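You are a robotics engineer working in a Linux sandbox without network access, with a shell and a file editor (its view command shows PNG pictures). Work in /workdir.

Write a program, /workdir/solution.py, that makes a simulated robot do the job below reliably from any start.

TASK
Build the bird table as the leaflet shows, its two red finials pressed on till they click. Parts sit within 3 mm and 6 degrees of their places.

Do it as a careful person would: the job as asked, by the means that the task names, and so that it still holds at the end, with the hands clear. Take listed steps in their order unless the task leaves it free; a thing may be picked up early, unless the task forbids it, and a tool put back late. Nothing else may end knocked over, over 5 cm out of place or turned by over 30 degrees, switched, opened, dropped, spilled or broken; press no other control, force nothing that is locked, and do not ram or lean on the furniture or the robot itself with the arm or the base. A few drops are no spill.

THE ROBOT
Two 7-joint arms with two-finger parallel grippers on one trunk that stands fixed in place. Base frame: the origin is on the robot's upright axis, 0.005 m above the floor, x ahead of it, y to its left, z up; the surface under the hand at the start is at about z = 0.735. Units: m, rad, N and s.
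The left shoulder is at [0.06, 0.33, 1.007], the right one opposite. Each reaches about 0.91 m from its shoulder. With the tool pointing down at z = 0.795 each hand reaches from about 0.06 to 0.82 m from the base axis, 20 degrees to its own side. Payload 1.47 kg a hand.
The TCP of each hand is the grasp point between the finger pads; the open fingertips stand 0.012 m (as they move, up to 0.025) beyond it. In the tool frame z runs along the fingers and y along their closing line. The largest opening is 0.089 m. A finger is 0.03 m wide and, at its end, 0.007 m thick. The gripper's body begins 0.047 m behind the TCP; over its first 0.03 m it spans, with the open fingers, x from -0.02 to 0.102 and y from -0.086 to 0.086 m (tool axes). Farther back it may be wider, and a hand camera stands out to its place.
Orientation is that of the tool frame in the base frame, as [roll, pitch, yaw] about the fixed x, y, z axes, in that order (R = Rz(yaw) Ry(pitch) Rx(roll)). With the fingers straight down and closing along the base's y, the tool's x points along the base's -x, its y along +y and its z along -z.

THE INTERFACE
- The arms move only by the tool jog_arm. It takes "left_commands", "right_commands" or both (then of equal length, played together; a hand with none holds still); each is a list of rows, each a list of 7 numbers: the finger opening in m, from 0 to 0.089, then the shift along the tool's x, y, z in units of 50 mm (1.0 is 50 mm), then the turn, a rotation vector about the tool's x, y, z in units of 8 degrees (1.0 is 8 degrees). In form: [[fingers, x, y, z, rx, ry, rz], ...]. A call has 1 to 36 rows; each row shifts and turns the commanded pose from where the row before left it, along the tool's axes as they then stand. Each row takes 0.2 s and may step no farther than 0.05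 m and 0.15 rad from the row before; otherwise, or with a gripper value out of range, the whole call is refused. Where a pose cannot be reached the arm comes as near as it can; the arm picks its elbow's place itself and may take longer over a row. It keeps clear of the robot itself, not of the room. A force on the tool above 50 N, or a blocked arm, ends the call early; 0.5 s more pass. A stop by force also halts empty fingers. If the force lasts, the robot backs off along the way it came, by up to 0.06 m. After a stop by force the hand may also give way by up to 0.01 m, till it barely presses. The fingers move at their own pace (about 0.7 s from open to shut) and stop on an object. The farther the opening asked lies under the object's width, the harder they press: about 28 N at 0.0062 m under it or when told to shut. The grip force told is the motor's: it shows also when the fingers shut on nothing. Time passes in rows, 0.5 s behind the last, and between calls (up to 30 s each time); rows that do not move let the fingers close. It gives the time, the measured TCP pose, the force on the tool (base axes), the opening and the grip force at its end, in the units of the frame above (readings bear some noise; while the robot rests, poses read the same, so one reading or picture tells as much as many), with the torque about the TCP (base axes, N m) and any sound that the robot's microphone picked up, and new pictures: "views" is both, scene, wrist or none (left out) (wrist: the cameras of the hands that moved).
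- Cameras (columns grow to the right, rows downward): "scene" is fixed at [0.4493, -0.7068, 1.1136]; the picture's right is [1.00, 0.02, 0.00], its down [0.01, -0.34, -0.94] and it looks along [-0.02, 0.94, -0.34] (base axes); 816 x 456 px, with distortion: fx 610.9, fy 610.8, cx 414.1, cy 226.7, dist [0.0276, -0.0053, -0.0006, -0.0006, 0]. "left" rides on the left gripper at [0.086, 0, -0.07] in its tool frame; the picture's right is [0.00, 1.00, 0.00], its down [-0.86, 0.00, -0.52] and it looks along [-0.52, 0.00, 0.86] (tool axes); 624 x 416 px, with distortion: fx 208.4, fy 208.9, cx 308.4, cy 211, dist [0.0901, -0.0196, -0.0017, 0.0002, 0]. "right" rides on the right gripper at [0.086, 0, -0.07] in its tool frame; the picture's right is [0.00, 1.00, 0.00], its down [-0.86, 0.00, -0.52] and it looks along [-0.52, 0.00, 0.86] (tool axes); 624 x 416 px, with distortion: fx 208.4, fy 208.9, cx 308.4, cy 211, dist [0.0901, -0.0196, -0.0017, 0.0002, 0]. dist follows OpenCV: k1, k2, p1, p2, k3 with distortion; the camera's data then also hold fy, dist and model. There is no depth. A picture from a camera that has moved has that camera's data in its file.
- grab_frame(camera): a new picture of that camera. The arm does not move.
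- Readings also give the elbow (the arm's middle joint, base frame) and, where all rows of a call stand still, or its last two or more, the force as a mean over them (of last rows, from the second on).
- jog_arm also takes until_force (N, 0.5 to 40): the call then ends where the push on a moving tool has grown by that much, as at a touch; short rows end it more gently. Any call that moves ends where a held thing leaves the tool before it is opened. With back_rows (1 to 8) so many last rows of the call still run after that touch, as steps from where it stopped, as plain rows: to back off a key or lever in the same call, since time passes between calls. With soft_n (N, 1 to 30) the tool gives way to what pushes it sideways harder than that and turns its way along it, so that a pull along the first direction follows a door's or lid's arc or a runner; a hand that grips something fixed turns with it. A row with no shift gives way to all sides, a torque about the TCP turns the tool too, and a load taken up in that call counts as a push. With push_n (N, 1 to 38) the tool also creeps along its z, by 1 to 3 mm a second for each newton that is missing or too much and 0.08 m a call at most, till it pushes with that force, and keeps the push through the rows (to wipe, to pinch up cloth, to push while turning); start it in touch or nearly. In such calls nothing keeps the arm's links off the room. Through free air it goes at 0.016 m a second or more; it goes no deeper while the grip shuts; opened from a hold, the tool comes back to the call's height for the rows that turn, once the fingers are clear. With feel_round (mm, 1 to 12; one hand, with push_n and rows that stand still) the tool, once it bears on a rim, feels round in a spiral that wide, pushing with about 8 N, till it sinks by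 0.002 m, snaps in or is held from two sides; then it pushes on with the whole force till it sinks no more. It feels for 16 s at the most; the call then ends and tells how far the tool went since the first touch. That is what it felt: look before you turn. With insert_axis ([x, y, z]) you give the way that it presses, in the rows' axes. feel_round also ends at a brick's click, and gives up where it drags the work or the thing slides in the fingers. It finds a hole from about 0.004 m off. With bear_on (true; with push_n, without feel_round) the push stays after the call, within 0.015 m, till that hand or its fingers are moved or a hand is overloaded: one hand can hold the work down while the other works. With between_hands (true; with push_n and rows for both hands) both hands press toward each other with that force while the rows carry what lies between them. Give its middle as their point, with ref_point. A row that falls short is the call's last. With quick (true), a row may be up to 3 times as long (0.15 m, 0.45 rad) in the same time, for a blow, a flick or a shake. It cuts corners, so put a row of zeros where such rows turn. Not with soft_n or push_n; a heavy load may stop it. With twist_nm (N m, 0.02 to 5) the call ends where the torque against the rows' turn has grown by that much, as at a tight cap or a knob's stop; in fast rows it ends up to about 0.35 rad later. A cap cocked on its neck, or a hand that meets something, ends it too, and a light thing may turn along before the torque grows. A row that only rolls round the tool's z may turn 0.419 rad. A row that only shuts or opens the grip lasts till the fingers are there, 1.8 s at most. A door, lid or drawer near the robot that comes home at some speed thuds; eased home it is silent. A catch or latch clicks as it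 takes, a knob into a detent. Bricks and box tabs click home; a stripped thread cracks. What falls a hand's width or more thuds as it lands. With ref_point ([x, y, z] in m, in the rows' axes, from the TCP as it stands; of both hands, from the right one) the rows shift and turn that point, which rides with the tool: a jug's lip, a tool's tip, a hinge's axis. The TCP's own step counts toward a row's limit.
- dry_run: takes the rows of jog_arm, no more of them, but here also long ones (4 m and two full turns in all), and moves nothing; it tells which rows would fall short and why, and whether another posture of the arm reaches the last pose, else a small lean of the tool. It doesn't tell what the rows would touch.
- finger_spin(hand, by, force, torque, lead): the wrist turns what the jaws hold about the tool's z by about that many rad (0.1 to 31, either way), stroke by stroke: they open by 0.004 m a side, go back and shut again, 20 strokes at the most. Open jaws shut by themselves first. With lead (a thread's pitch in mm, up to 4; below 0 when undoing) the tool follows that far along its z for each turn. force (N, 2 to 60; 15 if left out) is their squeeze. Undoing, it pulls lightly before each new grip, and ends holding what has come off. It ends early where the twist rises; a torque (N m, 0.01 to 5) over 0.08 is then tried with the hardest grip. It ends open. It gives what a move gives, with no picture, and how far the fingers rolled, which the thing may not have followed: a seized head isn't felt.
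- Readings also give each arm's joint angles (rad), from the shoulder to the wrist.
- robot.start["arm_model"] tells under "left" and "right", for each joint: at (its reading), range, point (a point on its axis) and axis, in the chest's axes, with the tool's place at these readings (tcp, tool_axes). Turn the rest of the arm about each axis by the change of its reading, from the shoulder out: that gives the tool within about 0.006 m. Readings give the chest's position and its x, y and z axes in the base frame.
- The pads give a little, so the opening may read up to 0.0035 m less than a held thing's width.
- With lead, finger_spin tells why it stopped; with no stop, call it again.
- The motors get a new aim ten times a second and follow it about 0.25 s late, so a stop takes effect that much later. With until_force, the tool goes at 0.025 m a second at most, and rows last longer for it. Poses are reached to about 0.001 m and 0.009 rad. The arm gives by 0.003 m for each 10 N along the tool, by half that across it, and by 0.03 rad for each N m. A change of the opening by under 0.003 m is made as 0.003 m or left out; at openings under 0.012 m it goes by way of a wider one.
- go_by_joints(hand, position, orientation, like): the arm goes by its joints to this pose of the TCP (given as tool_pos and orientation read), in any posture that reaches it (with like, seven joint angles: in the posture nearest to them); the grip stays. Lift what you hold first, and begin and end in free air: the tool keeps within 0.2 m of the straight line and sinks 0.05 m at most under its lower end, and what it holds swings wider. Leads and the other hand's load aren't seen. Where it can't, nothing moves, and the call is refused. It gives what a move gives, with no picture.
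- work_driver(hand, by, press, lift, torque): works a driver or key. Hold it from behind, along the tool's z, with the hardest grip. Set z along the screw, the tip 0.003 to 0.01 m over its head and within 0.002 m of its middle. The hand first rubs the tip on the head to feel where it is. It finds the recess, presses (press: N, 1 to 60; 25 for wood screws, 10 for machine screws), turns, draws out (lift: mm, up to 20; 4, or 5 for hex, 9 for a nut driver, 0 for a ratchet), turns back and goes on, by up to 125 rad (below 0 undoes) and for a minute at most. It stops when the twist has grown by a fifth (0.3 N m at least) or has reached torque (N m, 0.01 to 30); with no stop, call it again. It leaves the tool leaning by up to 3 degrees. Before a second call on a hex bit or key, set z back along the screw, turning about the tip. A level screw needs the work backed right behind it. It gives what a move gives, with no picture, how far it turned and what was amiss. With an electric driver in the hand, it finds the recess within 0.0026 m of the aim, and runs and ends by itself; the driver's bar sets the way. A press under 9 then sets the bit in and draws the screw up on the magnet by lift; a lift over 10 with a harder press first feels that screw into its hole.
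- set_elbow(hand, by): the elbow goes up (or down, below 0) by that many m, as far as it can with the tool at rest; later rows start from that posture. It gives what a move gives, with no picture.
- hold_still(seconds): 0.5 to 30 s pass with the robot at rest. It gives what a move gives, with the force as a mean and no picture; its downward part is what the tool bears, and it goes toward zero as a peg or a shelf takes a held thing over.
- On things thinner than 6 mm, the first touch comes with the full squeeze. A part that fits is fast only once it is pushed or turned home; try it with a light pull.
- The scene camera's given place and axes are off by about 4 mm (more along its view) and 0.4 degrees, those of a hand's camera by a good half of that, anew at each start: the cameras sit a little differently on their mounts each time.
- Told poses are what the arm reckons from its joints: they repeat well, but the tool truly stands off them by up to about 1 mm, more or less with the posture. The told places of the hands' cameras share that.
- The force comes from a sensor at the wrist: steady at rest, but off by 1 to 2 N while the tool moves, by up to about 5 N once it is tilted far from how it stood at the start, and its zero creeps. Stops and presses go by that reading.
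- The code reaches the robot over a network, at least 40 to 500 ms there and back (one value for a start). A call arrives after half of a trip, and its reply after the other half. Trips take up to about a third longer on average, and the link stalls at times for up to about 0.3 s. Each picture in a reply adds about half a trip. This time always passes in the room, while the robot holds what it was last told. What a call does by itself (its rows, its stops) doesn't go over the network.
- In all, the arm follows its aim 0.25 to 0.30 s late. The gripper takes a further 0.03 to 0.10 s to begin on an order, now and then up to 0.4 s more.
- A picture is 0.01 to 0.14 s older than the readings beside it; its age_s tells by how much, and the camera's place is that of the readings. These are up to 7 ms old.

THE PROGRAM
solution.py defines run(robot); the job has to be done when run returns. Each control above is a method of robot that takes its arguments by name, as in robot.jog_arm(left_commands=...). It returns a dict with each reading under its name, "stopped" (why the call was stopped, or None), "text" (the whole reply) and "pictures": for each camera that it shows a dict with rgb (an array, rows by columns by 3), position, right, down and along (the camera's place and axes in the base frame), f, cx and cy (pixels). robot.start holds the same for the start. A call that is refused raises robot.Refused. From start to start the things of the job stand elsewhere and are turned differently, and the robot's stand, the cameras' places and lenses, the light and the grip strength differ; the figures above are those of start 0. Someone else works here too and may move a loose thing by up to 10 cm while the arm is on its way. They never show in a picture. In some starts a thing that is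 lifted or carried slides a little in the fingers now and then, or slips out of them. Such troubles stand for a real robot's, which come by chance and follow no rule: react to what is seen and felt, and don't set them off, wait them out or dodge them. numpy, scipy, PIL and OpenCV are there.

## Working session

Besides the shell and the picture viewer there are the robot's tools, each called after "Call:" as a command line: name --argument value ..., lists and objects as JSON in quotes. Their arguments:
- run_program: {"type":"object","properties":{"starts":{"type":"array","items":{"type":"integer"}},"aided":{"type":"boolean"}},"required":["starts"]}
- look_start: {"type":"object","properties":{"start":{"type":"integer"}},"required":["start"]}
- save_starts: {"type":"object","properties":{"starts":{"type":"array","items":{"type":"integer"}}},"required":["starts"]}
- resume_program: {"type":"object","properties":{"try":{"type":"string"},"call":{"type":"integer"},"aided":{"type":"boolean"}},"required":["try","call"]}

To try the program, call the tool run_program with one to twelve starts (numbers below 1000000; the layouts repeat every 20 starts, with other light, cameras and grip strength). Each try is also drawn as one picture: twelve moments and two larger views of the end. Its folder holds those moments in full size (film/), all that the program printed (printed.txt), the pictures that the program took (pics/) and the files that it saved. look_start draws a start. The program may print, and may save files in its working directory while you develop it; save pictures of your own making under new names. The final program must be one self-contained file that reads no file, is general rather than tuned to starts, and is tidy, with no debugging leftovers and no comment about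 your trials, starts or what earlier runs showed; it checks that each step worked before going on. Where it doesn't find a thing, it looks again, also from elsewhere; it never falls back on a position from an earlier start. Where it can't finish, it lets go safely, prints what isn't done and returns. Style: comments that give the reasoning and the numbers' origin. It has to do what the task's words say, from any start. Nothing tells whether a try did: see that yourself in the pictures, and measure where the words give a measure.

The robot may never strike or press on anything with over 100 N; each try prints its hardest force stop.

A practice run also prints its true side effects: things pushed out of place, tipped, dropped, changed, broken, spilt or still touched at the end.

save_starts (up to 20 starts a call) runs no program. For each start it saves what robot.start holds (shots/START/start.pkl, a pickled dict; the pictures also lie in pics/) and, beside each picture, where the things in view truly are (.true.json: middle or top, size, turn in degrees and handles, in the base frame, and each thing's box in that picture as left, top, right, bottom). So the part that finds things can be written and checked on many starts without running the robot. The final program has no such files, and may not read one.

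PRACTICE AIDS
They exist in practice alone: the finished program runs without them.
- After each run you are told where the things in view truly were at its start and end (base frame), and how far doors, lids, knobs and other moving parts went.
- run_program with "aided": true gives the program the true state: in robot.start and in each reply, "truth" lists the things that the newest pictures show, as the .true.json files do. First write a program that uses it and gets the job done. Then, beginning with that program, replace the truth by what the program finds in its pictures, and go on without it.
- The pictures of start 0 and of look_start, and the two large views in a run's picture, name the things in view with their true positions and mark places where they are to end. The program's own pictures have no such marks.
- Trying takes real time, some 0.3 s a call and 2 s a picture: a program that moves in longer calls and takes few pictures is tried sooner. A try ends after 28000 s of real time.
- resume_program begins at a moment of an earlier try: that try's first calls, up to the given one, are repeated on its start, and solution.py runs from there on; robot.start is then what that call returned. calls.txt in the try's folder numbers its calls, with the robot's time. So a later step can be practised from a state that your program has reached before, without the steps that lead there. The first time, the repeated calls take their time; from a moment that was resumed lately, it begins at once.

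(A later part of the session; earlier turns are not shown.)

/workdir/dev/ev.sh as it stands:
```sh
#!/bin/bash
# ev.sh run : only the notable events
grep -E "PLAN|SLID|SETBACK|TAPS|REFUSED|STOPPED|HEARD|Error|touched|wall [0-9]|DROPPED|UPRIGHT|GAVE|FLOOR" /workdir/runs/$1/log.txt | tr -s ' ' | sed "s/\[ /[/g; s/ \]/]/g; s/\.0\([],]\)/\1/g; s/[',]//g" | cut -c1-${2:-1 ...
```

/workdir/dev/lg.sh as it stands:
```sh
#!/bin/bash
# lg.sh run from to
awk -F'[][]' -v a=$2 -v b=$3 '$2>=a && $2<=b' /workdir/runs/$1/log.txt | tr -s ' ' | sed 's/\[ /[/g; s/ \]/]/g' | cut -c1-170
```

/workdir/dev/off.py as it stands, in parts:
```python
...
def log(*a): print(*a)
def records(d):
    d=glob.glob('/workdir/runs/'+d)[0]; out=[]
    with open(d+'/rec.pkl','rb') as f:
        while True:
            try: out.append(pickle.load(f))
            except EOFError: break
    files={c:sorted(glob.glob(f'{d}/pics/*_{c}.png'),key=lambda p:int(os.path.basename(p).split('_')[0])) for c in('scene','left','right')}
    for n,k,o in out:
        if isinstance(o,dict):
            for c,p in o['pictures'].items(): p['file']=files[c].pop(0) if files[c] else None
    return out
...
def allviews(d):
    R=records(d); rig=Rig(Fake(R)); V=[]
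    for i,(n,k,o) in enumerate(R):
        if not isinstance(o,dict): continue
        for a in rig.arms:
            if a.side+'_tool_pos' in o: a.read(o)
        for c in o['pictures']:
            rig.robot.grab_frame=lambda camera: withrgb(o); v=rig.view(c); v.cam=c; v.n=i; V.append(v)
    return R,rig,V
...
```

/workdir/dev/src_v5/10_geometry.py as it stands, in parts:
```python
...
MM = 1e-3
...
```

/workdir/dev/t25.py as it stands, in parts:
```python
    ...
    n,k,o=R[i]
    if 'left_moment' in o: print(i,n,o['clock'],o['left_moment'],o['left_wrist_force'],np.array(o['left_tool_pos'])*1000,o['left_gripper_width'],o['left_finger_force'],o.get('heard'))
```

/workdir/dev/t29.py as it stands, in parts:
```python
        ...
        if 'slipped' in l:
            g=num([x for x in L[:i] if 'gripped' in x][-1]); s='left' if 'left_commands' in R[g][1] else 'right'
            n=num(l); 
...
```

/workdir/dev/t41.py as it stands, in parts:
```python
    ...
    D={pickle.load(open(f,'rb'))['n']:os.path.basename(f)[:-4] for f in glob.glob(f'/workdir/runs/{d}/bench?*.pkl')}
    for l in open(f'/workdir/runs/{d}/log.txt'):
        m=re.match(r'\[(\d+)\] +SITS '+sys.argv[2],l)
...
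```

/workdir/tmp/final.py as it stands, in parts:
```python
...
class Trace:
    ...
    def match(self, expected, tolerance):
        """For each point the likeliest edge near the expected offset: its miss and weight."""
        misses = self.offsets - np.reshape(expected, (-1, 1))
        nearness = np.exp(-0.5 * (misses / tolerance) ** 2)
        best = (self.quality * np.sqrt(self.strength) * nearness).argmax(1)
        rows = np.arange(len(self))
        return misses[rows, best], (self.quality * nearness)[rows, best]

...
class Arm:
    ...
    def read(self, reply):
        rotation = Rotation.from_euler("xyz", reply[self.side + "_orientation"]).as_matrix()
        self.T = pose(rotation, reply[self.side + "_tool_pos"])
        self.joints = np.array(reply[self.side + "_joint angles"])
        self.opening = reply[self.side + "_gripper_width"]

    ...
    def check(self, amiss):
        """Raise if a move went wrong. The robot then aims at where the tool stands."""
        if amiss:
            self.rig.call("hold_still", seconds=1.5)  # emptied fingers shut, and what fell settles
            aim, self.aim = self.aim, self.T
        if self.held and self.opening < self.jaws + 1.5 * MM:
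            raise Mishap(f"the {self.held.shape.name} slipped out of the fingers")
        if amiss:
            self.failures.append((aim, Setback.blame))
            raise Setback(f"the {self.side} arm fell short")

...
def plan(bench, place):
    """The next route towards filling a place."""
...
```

View /workdir/tmp/a.png

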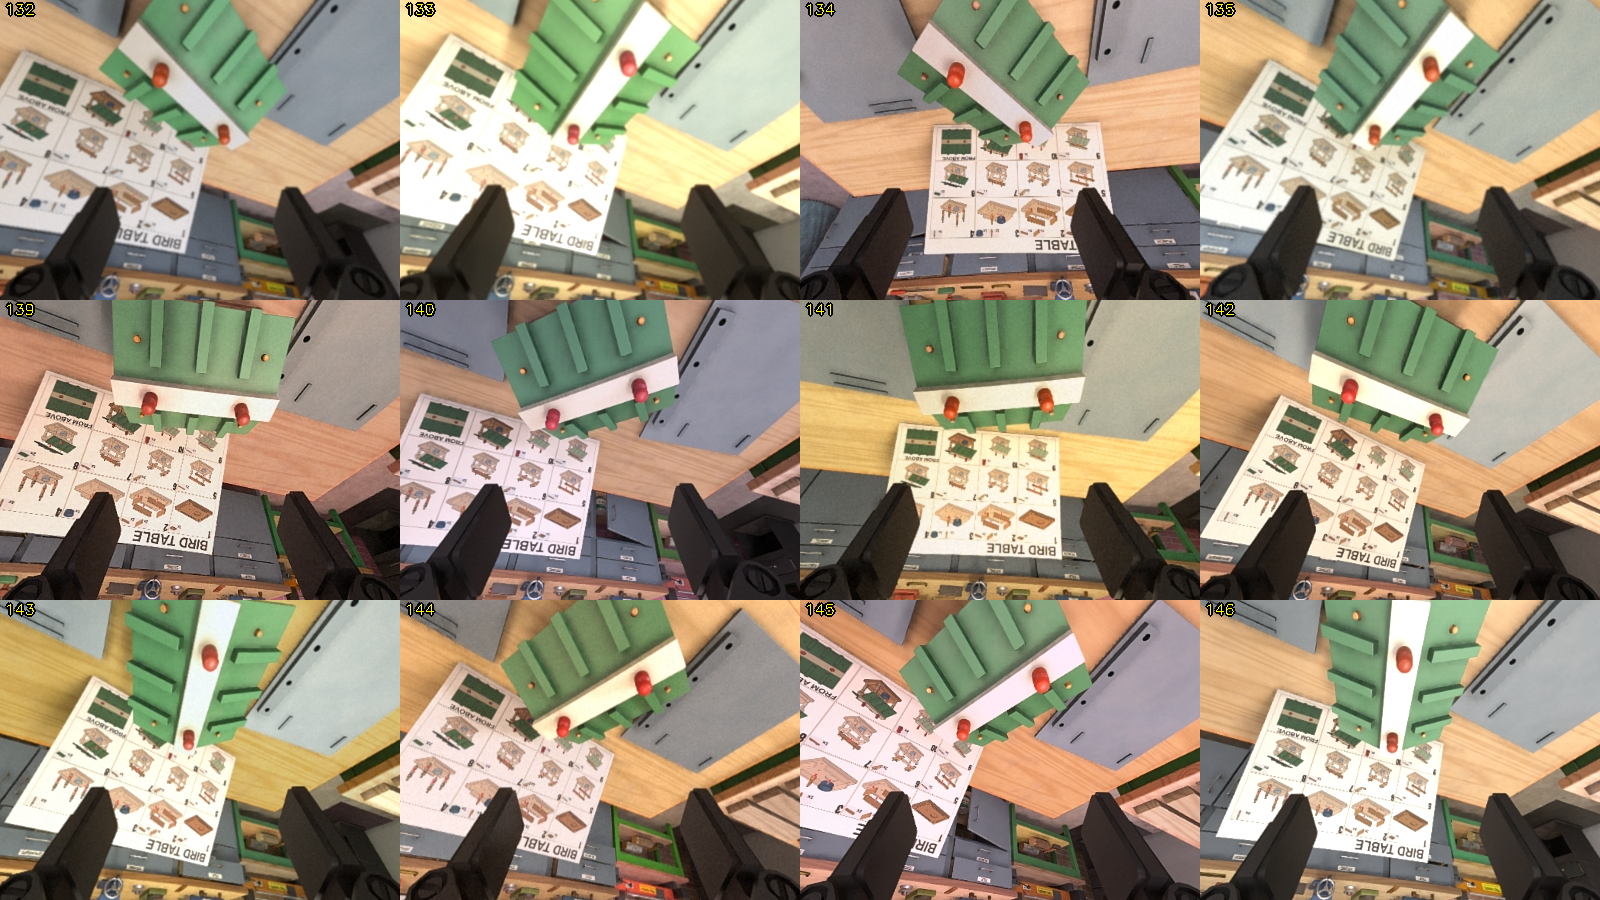

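```bash
cd /workdir/dev; cat > t42.py <<'E'
# all slips: shape, grip, force, time since grip, height
from off import *
import re
for d in sorted(glob.glob('/workdir/runs/'+sys.argv[1])):
    name=os.path.basename(d); L=open(d+'/log.txt').read().splitlines()
    if not any('slipped' in l for l in L): continue
    R=records(name); plan=g=None
    for l in L:
        if 'PLAN' in l: plan=l
        if 'gripped' in l: g=int(re.match(r'\[(\d+)',l)[1]); gl=l
        if 'slipped' in l:
            n=int(re.match(r'\[(\d+)',l)[1]); s='left' if 'left_commands' in R[g][1] else 'right'
            m=n-1 if R[n][0]=='hold_still' else n
            o,og=R[m][2],R[g][2]
            print(name[:3],name[9:],n,re.sub(r"[',]|\.0\b",'',plan.split('PLAN ')[1])[:75],'F',og[s+'_finger_force'],'dt %.1f'%(o['clock']-og['clock']),'calls',m-g,R[m][0][:3],((np.array(o[s+'_tool_pos'])-og[s+'_tool_pos'])/MM).round(),'' if o['stopped'] else 'nostop')
E
python t42.py '03[125]_*'
```

```text
031 112 352 wall plate True 1 (left [1 0] [-0 0 30]) F 20.3 dt 2.7 calls 3 jog [ 0. -0. 35.] 
031 112 540 ridge cap True 0.9 (left [0 0] [-0 0 27]) F 27.1 dt 1.5 calls 1 jog [ 0.  0. 30.] 
031 116 332 wall plate True 0.9 (left [0 0] [-0 0 30]) F 19.1 dt 1.7 calls 1 jog [-0. -0. 30.] 
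031 120 313 wall plate True 0.9 (left [0 0] [-0 0 30]) F 20.6 dt 3.6 calls 3 jog [ -0.  -0. 149.] 
031 121 462 roof panel True 2.4 (left [0 28] [-0 0 37]) F 22.1 dt 1.7 calls 1 jog [ 0.  0. 30.] 
031 123 182 seed dish True 0.8 (right [0 0] [-0 0 34]) F 16.5 dt 1.4 calls 1 jog [ 0. -0. 30.] 
032 126 478 roof panel True 2.4 (left [0 27] [-0 0 37]) F 19.7 dt 5.9 calls 4 go_ [ 149. -274.  163.] 
032 128 459 ridge beam True 1.1 (right [15 15] [5 0 39]) F 19.9 dt 4.2 calls 3 jog [ -1.  -0. 150.] 
032 131 530 finial False 11.7 (right [2 3] [21 0 17]) F 17.6 dt 3.9 calls 3 jog [ -1.   0. 168.] 
032 131 573 finial False 6.7 (right [49 45] [-24 0 31]) F 17.2 dt 3.5 calls 3 jog [ -0.   0. 146.] 
032 136 125 long slat True 0.5 (left [0 0] [-0 0 37]) F 28.3 dt 5.1 calls 4 go_ [45. 48. 79.] 
032 136 331 wall plate True 0.9 (left [0 0] [-0 0 30]) F 20.0 dt 5.8 calls 4 go_ [  7.  38. 155.] 
032 136 358 wall plate True 1.2 (left [0 0] [7 0 28]) F 20.6 dt 4.8 calls 3 jog [ -1.   0. 133.] 
032 136 734 finial True 9.5 (right [5 46] [-20 0 -2]) (left [46 0] [-0 0 45]) F 18.3 dt 10.3 calls 7 jog [ -1.  -0. 120.] nostop
032 136 771 finial True 10.2 (right [3 42] [-22 0 -4]) (left [42 14] [-4 0 46]) F 15.9 dt 9.0 calls 6 jog [ -1.   1. 120.] nostop
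032 137 690 finial True 12.6 (right [37 90] [-17 0 -11]) (left [90 15] [-6 0 44]) F 16.0 dt 7.8 calls 5 jog [ 0. -0. 79.] nostop
032 137 747 finial True 10.3 (right [3 38] [22 0 -4]) (left [38 14] [-1 0 46]) F 15.9 dt 52.3 calls 25 jog [217. 159.  98.] nostop
032 157 437 ridge beam True 1.4 (right [15 14] [-5 0 39]) F 20.6 dt 7.4 calls 6 go_ [-40.  39. 234.] 
035 132 484 roof panel True 2.4 (left [0 27] [-0 0 37]) F 24.0 dt 3.6 calls 3 jog [-0.  0. 87.] 
035 133 229 post True 0.4 (left [0 0] [-0 0 93]) F 16.9 dt 5.0 calls 4 go_ [ 39. -53.  56.] 
035 133 752 roof panel True 2.4 (left [0 28] [-0 0 37]) F 23.7 dt 1.6 calls 1 jog [ 0.  0. 30.] 
035 134 474 roof panel True 5.2 (left [45 17] [-0 7 39]) F 23.1 dt 8.6 calls 4 go_ [ 34. -56. 348.] 
035 134 582 finial True 10.3 (right [3 45] [-22 0 0]) (left [45 14] [4 0 46]) F 21.2 dt 7.7 calls 4 go_ [ 21. 148. 239.] 
035 135 45 short slat True 0.5 (left [1 0] [-0 0 37]) F 27.4 dt 1.6 calls 1 jog [ 0. -0. 30.] 
035 135 370 wall plate True 0.9 (left [1 0] [-0 0 30]) F 21.2 dt 4.5 calls 4 go_ [ -1.   0. 150.] 
035 135 391 wall plate True 1.5 (left [0 0] [-0 0 30]) F 21.4 dt 4.0 calls 3 jog [ -0.  -0. 150.] 
035 135 414 wall plate True 7.9 (right [0 44] [0 20 8]) (left [45 0] [45 0 28]) F 20.7 dt 1.4 calls 1 jog [ 1.  0. 31.] 
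035 135 438 wall plate True 8.3 (right [2 44] [0 23 8]) (left [45 0] [45 0 28]) F 21.1 dt 1.5 calls 1 jog [ 0.  0. 30.] 
035 135 485 gable True 0.4 (left [0 0] [-0 0 35]) F 20.4 dt 4.1 calls 3 jog [ -1.  -0. 117.] 
035 135 589 roof panel True 2.4 (left [0 28] [-0 0 37]) F 21.5 dt 4.1 calls 3 jog [  0.  -0. 110.] 
035 135 708 finial True 1.4 (left [0 0] [-0 0 29]) F 23.0 dt 7.4 calls 4 go_ [ 81. 336. 204.] 
035 140 463 roof panel True 2.4 (left [0 28] [-0 0 37]) F 18.4 dt 4.2 calls 3 jog [ -1.   0. 150.] 
035 141 450 roof panel True 2.4 (left [0 28] [-0 0 37]) F 21.8 dt 6.2 calls 3 jog [ -0.   0. 240.] 
035 143 487 ridge cap True 0.9 (left [0 0] [-0 0 27]) F 27.5 dt 5.5 calls 4 go_ [ -48. -155.  166.] 
```

```bash
cd /workdir/dev; ./lg.sh 035_start133 222 520 | grep -vE "floor|built|mates|down" | cut -c1-150 | sed 's/\[[-0-9. ]\{40,\}\]/[..]/' | head -70
```

```text
[223] confirm 0.66 [0.21 0.01 -0.32] rival 0.73 0
[224] gripped -0.1 [-0.12 0.02 0.16 0.08 -0.18 0.18] [-0.1 0.1 0.2]
[226] in hand 0.57 [-0.16 0.01 -0. 0.16 0.39 0.] loose 0.59 [-0.24 0.01 -0.08 0.15 0.57 0.] 
[228] STOPPED stopped (left hand): the held thing left the tool; the commanded pose is now the measured one
[229] SETBACK the post slipped out of the fingers
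[238] SITS post [..] 2.3 1.2 [-0.88 -0.38 0.6]
[238] SITS post [..] 3.0 5.5 [-2.39 1.47 0.43]
[238] SITS post [..] 1.5 0.5 [0.45 -0.11 -0.08]
[238] belief 0.14
[238] SITS post [..] 3.8 6.7 [-4.18 -1.48 -0.89]
[238] found 1 0.39 post [488.58 377.15 755.16] [-0.51 76.18 -70.52] 0.29
[238] found 1 0.11 post [465.02 369.64 734.67] [80.21 83.47 -0.02] 0.21
[248] review 0.5 4.0 post [488.58 377.15 755.16] [-0.51 76.18 -70.52]
[248] PLAN post True 0.4 ('left', [0, 0], [-0.0, 0.0, 93.0])
[252] confirm 0.72 [-0.5 -0.45 0.02] rival 0.72 1
[255] confirm 0.72 [0.28 0.02 0.48] rival 0.72 0
[256] gripped -0.1 [0.26 0.09 -0.62 -0.1 0.14 -0.26] [-0.1 0.7 0.5]
[258] in hand 0.72 [0.06 0.24 0. -0.03 0.36 0.] loose 0.72 [-0.4 0.25 0.41 -0.02 0.72 0.] 
[262] in hand 0.55 [-0.19 -0.06 -0. 0.02 -0.11 0.] loose 0.55 [-0.73 -0.05 0.37 0.02 0.06 0.] 
[264] in hand 0.57 [-0.07 0.15 0. -0.02 -0.04 0.] loose 0.56 [-0.49 0.16 0.35 -0.02 0.18 0.] 
[266] TAPS post 1 0.2
[272] SITS post [..] 2.0 1.0 [0.21 0.5 0.62]
[272] PLAN post True 0.8 ('left', [0, 0], [-0.0, 0.0, 93.0])
[276] confirm 0.63 [0.78 -0.12 -0.01] rival 0.64 1
[279] confirm 0.65 [0.34 -0.05 -0.44] rival 0.66 0
[280] gripped -0.1 [-0.31 0.21 0.4 -0.13 -0.1 0.16] [-0.6 0.6 0.7]
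[282] in hand 0.64 [-0.39 0.05 -0.01 -0.08 0.48 -0.] loose 0.68 [-0.46 0.03 -0.4 -0.11 0.69 0.] 
[286] in hand 0.45 [-0.15 -0.4 -0. -0.04 -0.16 0.01] loose 0.46 [-0.1 -0.41 -0.2 -0.03 -0.41 0.01] 
[288] in hand 0.41 [-0.23 0.59 -0. 0.27 -0.13 -0.01] loose 0.41 [-0.11 0.6 -0.37 0.27 -0.15 -0.01] 
[294] TAPS post 3 -0.4
[300] SITS post [..] 2.0 0.4 [0.01 -0.06 0.32]
[300] PLAN post False 9.4 ('left', [14, 0], [-20.0, 0.0, 10.0])
[304] confirm 0.6 [-0.82 0.78 -0.] rival 0.66 3
[307] confirm 0.6 [-0.08 0.32 0.57] rival 0.65 2
[308] gripped -0.1 [0.41 -0.38 -0.64 0.11 -0.02 0.09] [-0.2 0.9 0.9]
[310] in hand 0.44 [-0.39 0.31 -0.01 -0.07 -0.24 0.22] loose 0.47 [-0.65 0.32 -0.18 -0.08 -0.62 0.34] 
[314] in hand 0.6 [0.17 0.12 0. -0. -0.23 0.06] loose 0.62 [-0.26 0.13 0.59 0. -0.64 0.07] 
[318] PLAN post True 6.0 ('left', [45, 44], [21.0, 0.0, 87.0])
[322] confirm 0.35 [1.71 -0.09 0.01] rival 0.6 6
[325] touched [-1.7 0.07 -1.65 -0.15 0.02 -0.24] room 2.5 error 0.1
[327] confirm 0.32 [0.3 -0.3 0.3] rival 0.32 217
[328] gripped -0.1 [-0.2 0.52 -0.06 0.01 0.01 -0.19] [-0.8 0.4 1.2]
[330] in hand 0.38 [-0.04 0.04 -0. -0.01 0.46 -0.01] loose 0.43 [0.1 0.09 1.8 -0.02 7.17 0.01] 
[334] in hand 0.23 [-0.27 -0.02 0. -0.23 0.02 -0.] loose 0.56 [0.09 -0.02 15.76 -0.03 1.98 -0.01] SLID
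[334] SETBACK the post has slid in the fingers
[338] in hand 0.57 [0.5 0.32 -0. 0.03 -0.31 0.04] loose 0.66 [0.66 0.32 -14.85 -0.06 0.31 0.04] 
[353] review 0.03 4.0 post [390. 390. 795.18] [0. 0. 90.]
[353] SITS post [..] 1.5 0.6 [0.44 0.25 -0.08]
[353] belief 0.15
[353] SITS post [..] 1.8 0.2 [-0.09 0.06 0.09]
[353] belief 0.11
[353] SITS post [..] 1.6 0.4 [0.2 -0.06 0.17]
[353] belief 0.12
[353] SITS post [..] 3.9 5.5 [-2.27 -0.1 2.07]
[353] found 1 0.4 post [414.1 325.01 740.16] [-89.26 57.02 -160.8] 0.33
[353] found 1 0.4 post [414.14 325.07 740.31] [-84.48 86.92 -155.9] 0.23
[361] review 0.43 4.0 post [414.1 325.01 740.16] [-89.26 57.02 -160.8]
[361] found 1 0.38 post [414.11 325.12 739.04] [91.23 20.9 19.45] 0.32
[361] found 1 0.24 post [691.11 300.8 753.46] [90.22 83.57 -171.23] 0.25
[369] review 0.35 4.0 post [414.1 324.99 739.14] [-91.34 57.01 -162.13]
[369] SITS post [..] 1.3 1.0 [0.47 0.43 -0.34]
[369] belief 0.12
[369] SITS post [..] 1.9 1.1 [0.14 -0.38 -0.25]
[369] belief 0.11
[369] SITS post [..] 1.3 0.4 [0.13 0.08 0.29]
[369] belief 0.11
[369] SITS post [..] 3.9 5.9 [3.26 1.17 -0.81]
[369] found 2 0.14 post [731.69 193.27 741.45] [92.84 83.57 -174.67] 0.27
[369] found 2 0.12 post [719.17 318.94 759.32] [107.32 83.26 -164.21] 0.24
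[369] found 2 0.09 post [548.06 235.59 798.73] [113.17 82.99 125.74] 0.19
```

```bash
cd /workdir/dev; ./ev.sh 035_start133 | awk -F'[][]' '$2>745'; ./ev.sh 035_start143 | awk -F'[][]' '$2>480'
```

```text
[751] STOPPED stopped in row 4 (left hand): the held thing left the tool; the commanded pose is now the measured one
[752] SETBACK the roof panel slipped out of the fingers
[761] PLAN roof panel True 2.4 (left [0 28] [-0 -0 37])
[778] TAPS roof panel 1 0.1
[784] PLAN ridge cap True 2.6 (left [0 0] [-40 0 27])
[790] touched [-0.31 0.25 -2.16 -0.08 -0.09 0.08] room 2.5 error 0.3
[804] TAPS ridge cap 1 -0.6
[810] PLAN finial False 6.5 (right [48 45] [-22 0 32])
[819] touched [1.43 0.01 -1.47 -0.03 -0.25 0.] room 1.5 error -0.5
[829] in hand 0.38 [0.01 -0.47 0.01 -0.05 0.13 0.07] loose 0.59 [0.36 -0.13 -2.24 -0.02 18.54 0.02] SLID
[833] SETBACK the right arm fell short
[845] PLAN finial True 1.4 (left [0 0] [-0 0 29])
[863] TAPS finial 1 1.6
[876] HEARD snap
[877] PLAN finial False 6.4 (right [58 29] [-21 0 36])
[885] touched [2.48 -0.97 -1.34 0.06 0.03 -0.09] room 2.5 error -0.3
[898] PLAN finial True 1.4 (left [0 0] [-0 0 29])
[907] touched [-0.24 0.16 -3.99 -0.21 0.12 0.16] room 4.0 error 0.0
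[926] TAPS finial 2 1.5
[938] HEARD snap
[949] wall 5175 in calls 3096 cpu 1725
[486] HEARD thud
[486] STOPPED stopped (left hand): the held thing left the tool; the commanded pose is now the measured one
[487] SETBACK the ridge cap slipped out of the fingers
[497] PLAN ridge cap True 1.5 (left [8 0] [9 0 27])
[503] touched [-0.36 -0.12 -3.89 -0.09 -0.06 -0.05] room 3.25 error -0.7
[516] TAPS ridge cap 1 -0.9
[522] PLAN finial True 2.4 (right [15 14] [-5 0 32])
[530] touched [0.95 -0.18 -4.6 -0.05 -0.01 -0.07] room 4.0 error -0.7
[544] TAPS finial 1 2.1
[558] HEARD snap
[559] PLAN finial False 6.5 (right [47 44] [22 0 32])
[566] touched [-2.02 -0.36 -1.56 -0.15 -0.24 -0.05] room 2.0 error -0.5
[571] SETBACK the fingers missed the finial
[581] PLAN finial False 6.7 (right [48 45] [-24 0 31])
[588] touched [2.33 -0.15 -1.59 -0.11 -0. -0.03] room 2.25 error -0.5
[601] PLAN finial True 1.5 (left [0 0] [-0 0 29])
[611] touched [0.46 0.12 -4.33 -0.03 -0.11 0.18] room 4.0 error -0.3
[624] TAPS finial 1 2.3
[637] HEARD snap
[648] wall 2703 in calls 2233 cpu 206
```

```bash
cd /workdir/dev; ls; ls src; cat mkfinal.py; cat head.txt
```

```text
aim.py
base0.py
cr.py
dims.py
e11.py
e12.py
e13.py
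e14.py
e15.py
e16.py
ed.py
ends.py
ev.sh
ex1.py
ex2.py
ex3.py
ex4.py
ex5.py
exB.py
exC.py
exD.py
exD2.py
exE.py
exF.py
exG.py
expA.py
fd1.py
fd2.py
fitdims.py
head.txt
kin0.py
lg.sh
mk.sh
mkfinal.py
off.py
pics.py
q.py
q2.py
q3.py
rec.py
src
src_v1
src_v2
src_v3
src_v4
src_v5
t1.py
t10.py
t11.py
t12.py
t13.py
t14.py
t15.py
t16.py
t17.py
t18.py
t19.py
t2.py
t20.py
t21.py
t22.py
t23.py
t24.py
t25.py
t26.py
t27.py
t28.py
t29.py
t3.py
t30.py
t31.py
t32.py
t33.py
t34.py
t35.py
t36.py
t37.py
t38.py
t39.py
t4.py
t40.py
t41.py
t42.py
t5.py
t6.py
t7.py
t8.py
t9.py
top.py
txt.py
util.py
10_geometry.py
20_shape.py
25_kit.py
30_view.py
35_fit.py
40_search.py
50_arm.py
60_bench.py
70_plan.py
80_build.py
import glob,re,ast,sys
s=open('/workdir/dev/head.txt').read()+''.join(open(f).read() for f in sorted(glob.glob('/workdir/dev/src/*.py')))
a="        if not self.bench.built:  # dev\n            self.survey()\n"; assert a in s
s=s.replace(a,"        self.survey()\n")
s=''.join(l for l in s.splitlines(True) if not l.rstrip().endswith('# dev')).rstrip()+'\n'
ast.parse(s); assert not re.search(r'\b(log|dump|note|desc)\(|_REC|open\(',s)
out=sys.argv[1] if len(sys.argv)>1 else '/workdir/solution.py'
open(out,'w').write(s); print(out,len(s.splitlines()),'lines; longest',max(map(len,s.splitlines())),'; over 100:',sum(len(l)>100 for l in s.splitlines()))
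"""Builds the bird table of the leaflet with two arms, and presses its finials home.

The kit is known by its shapes alone. Everything on the table is found by fitting those shapes
to the edges in pictures from the hand cameras, which calibrates the cameras as well. Then, for
each place in the leaflet's order:

  1. a hand and a grip are chosen that suit both the part as it lies and its place; if there is
     none, the part is first put down elsewhere, or passed from hand to hand;
  2. the part is looked at again just before the fingers close, and watched while it is carried;
  3. it is set in by touch, with a few newtons, till it is felt at the depth of its seat;
  4. two more pictures have to show it seated, and a finial has to be heard to click.

Whatever goes wrong raises a Setback. The hands are then freed, the table is looked over where it
happened, and the step is planned anew from what is seen.
"""
```

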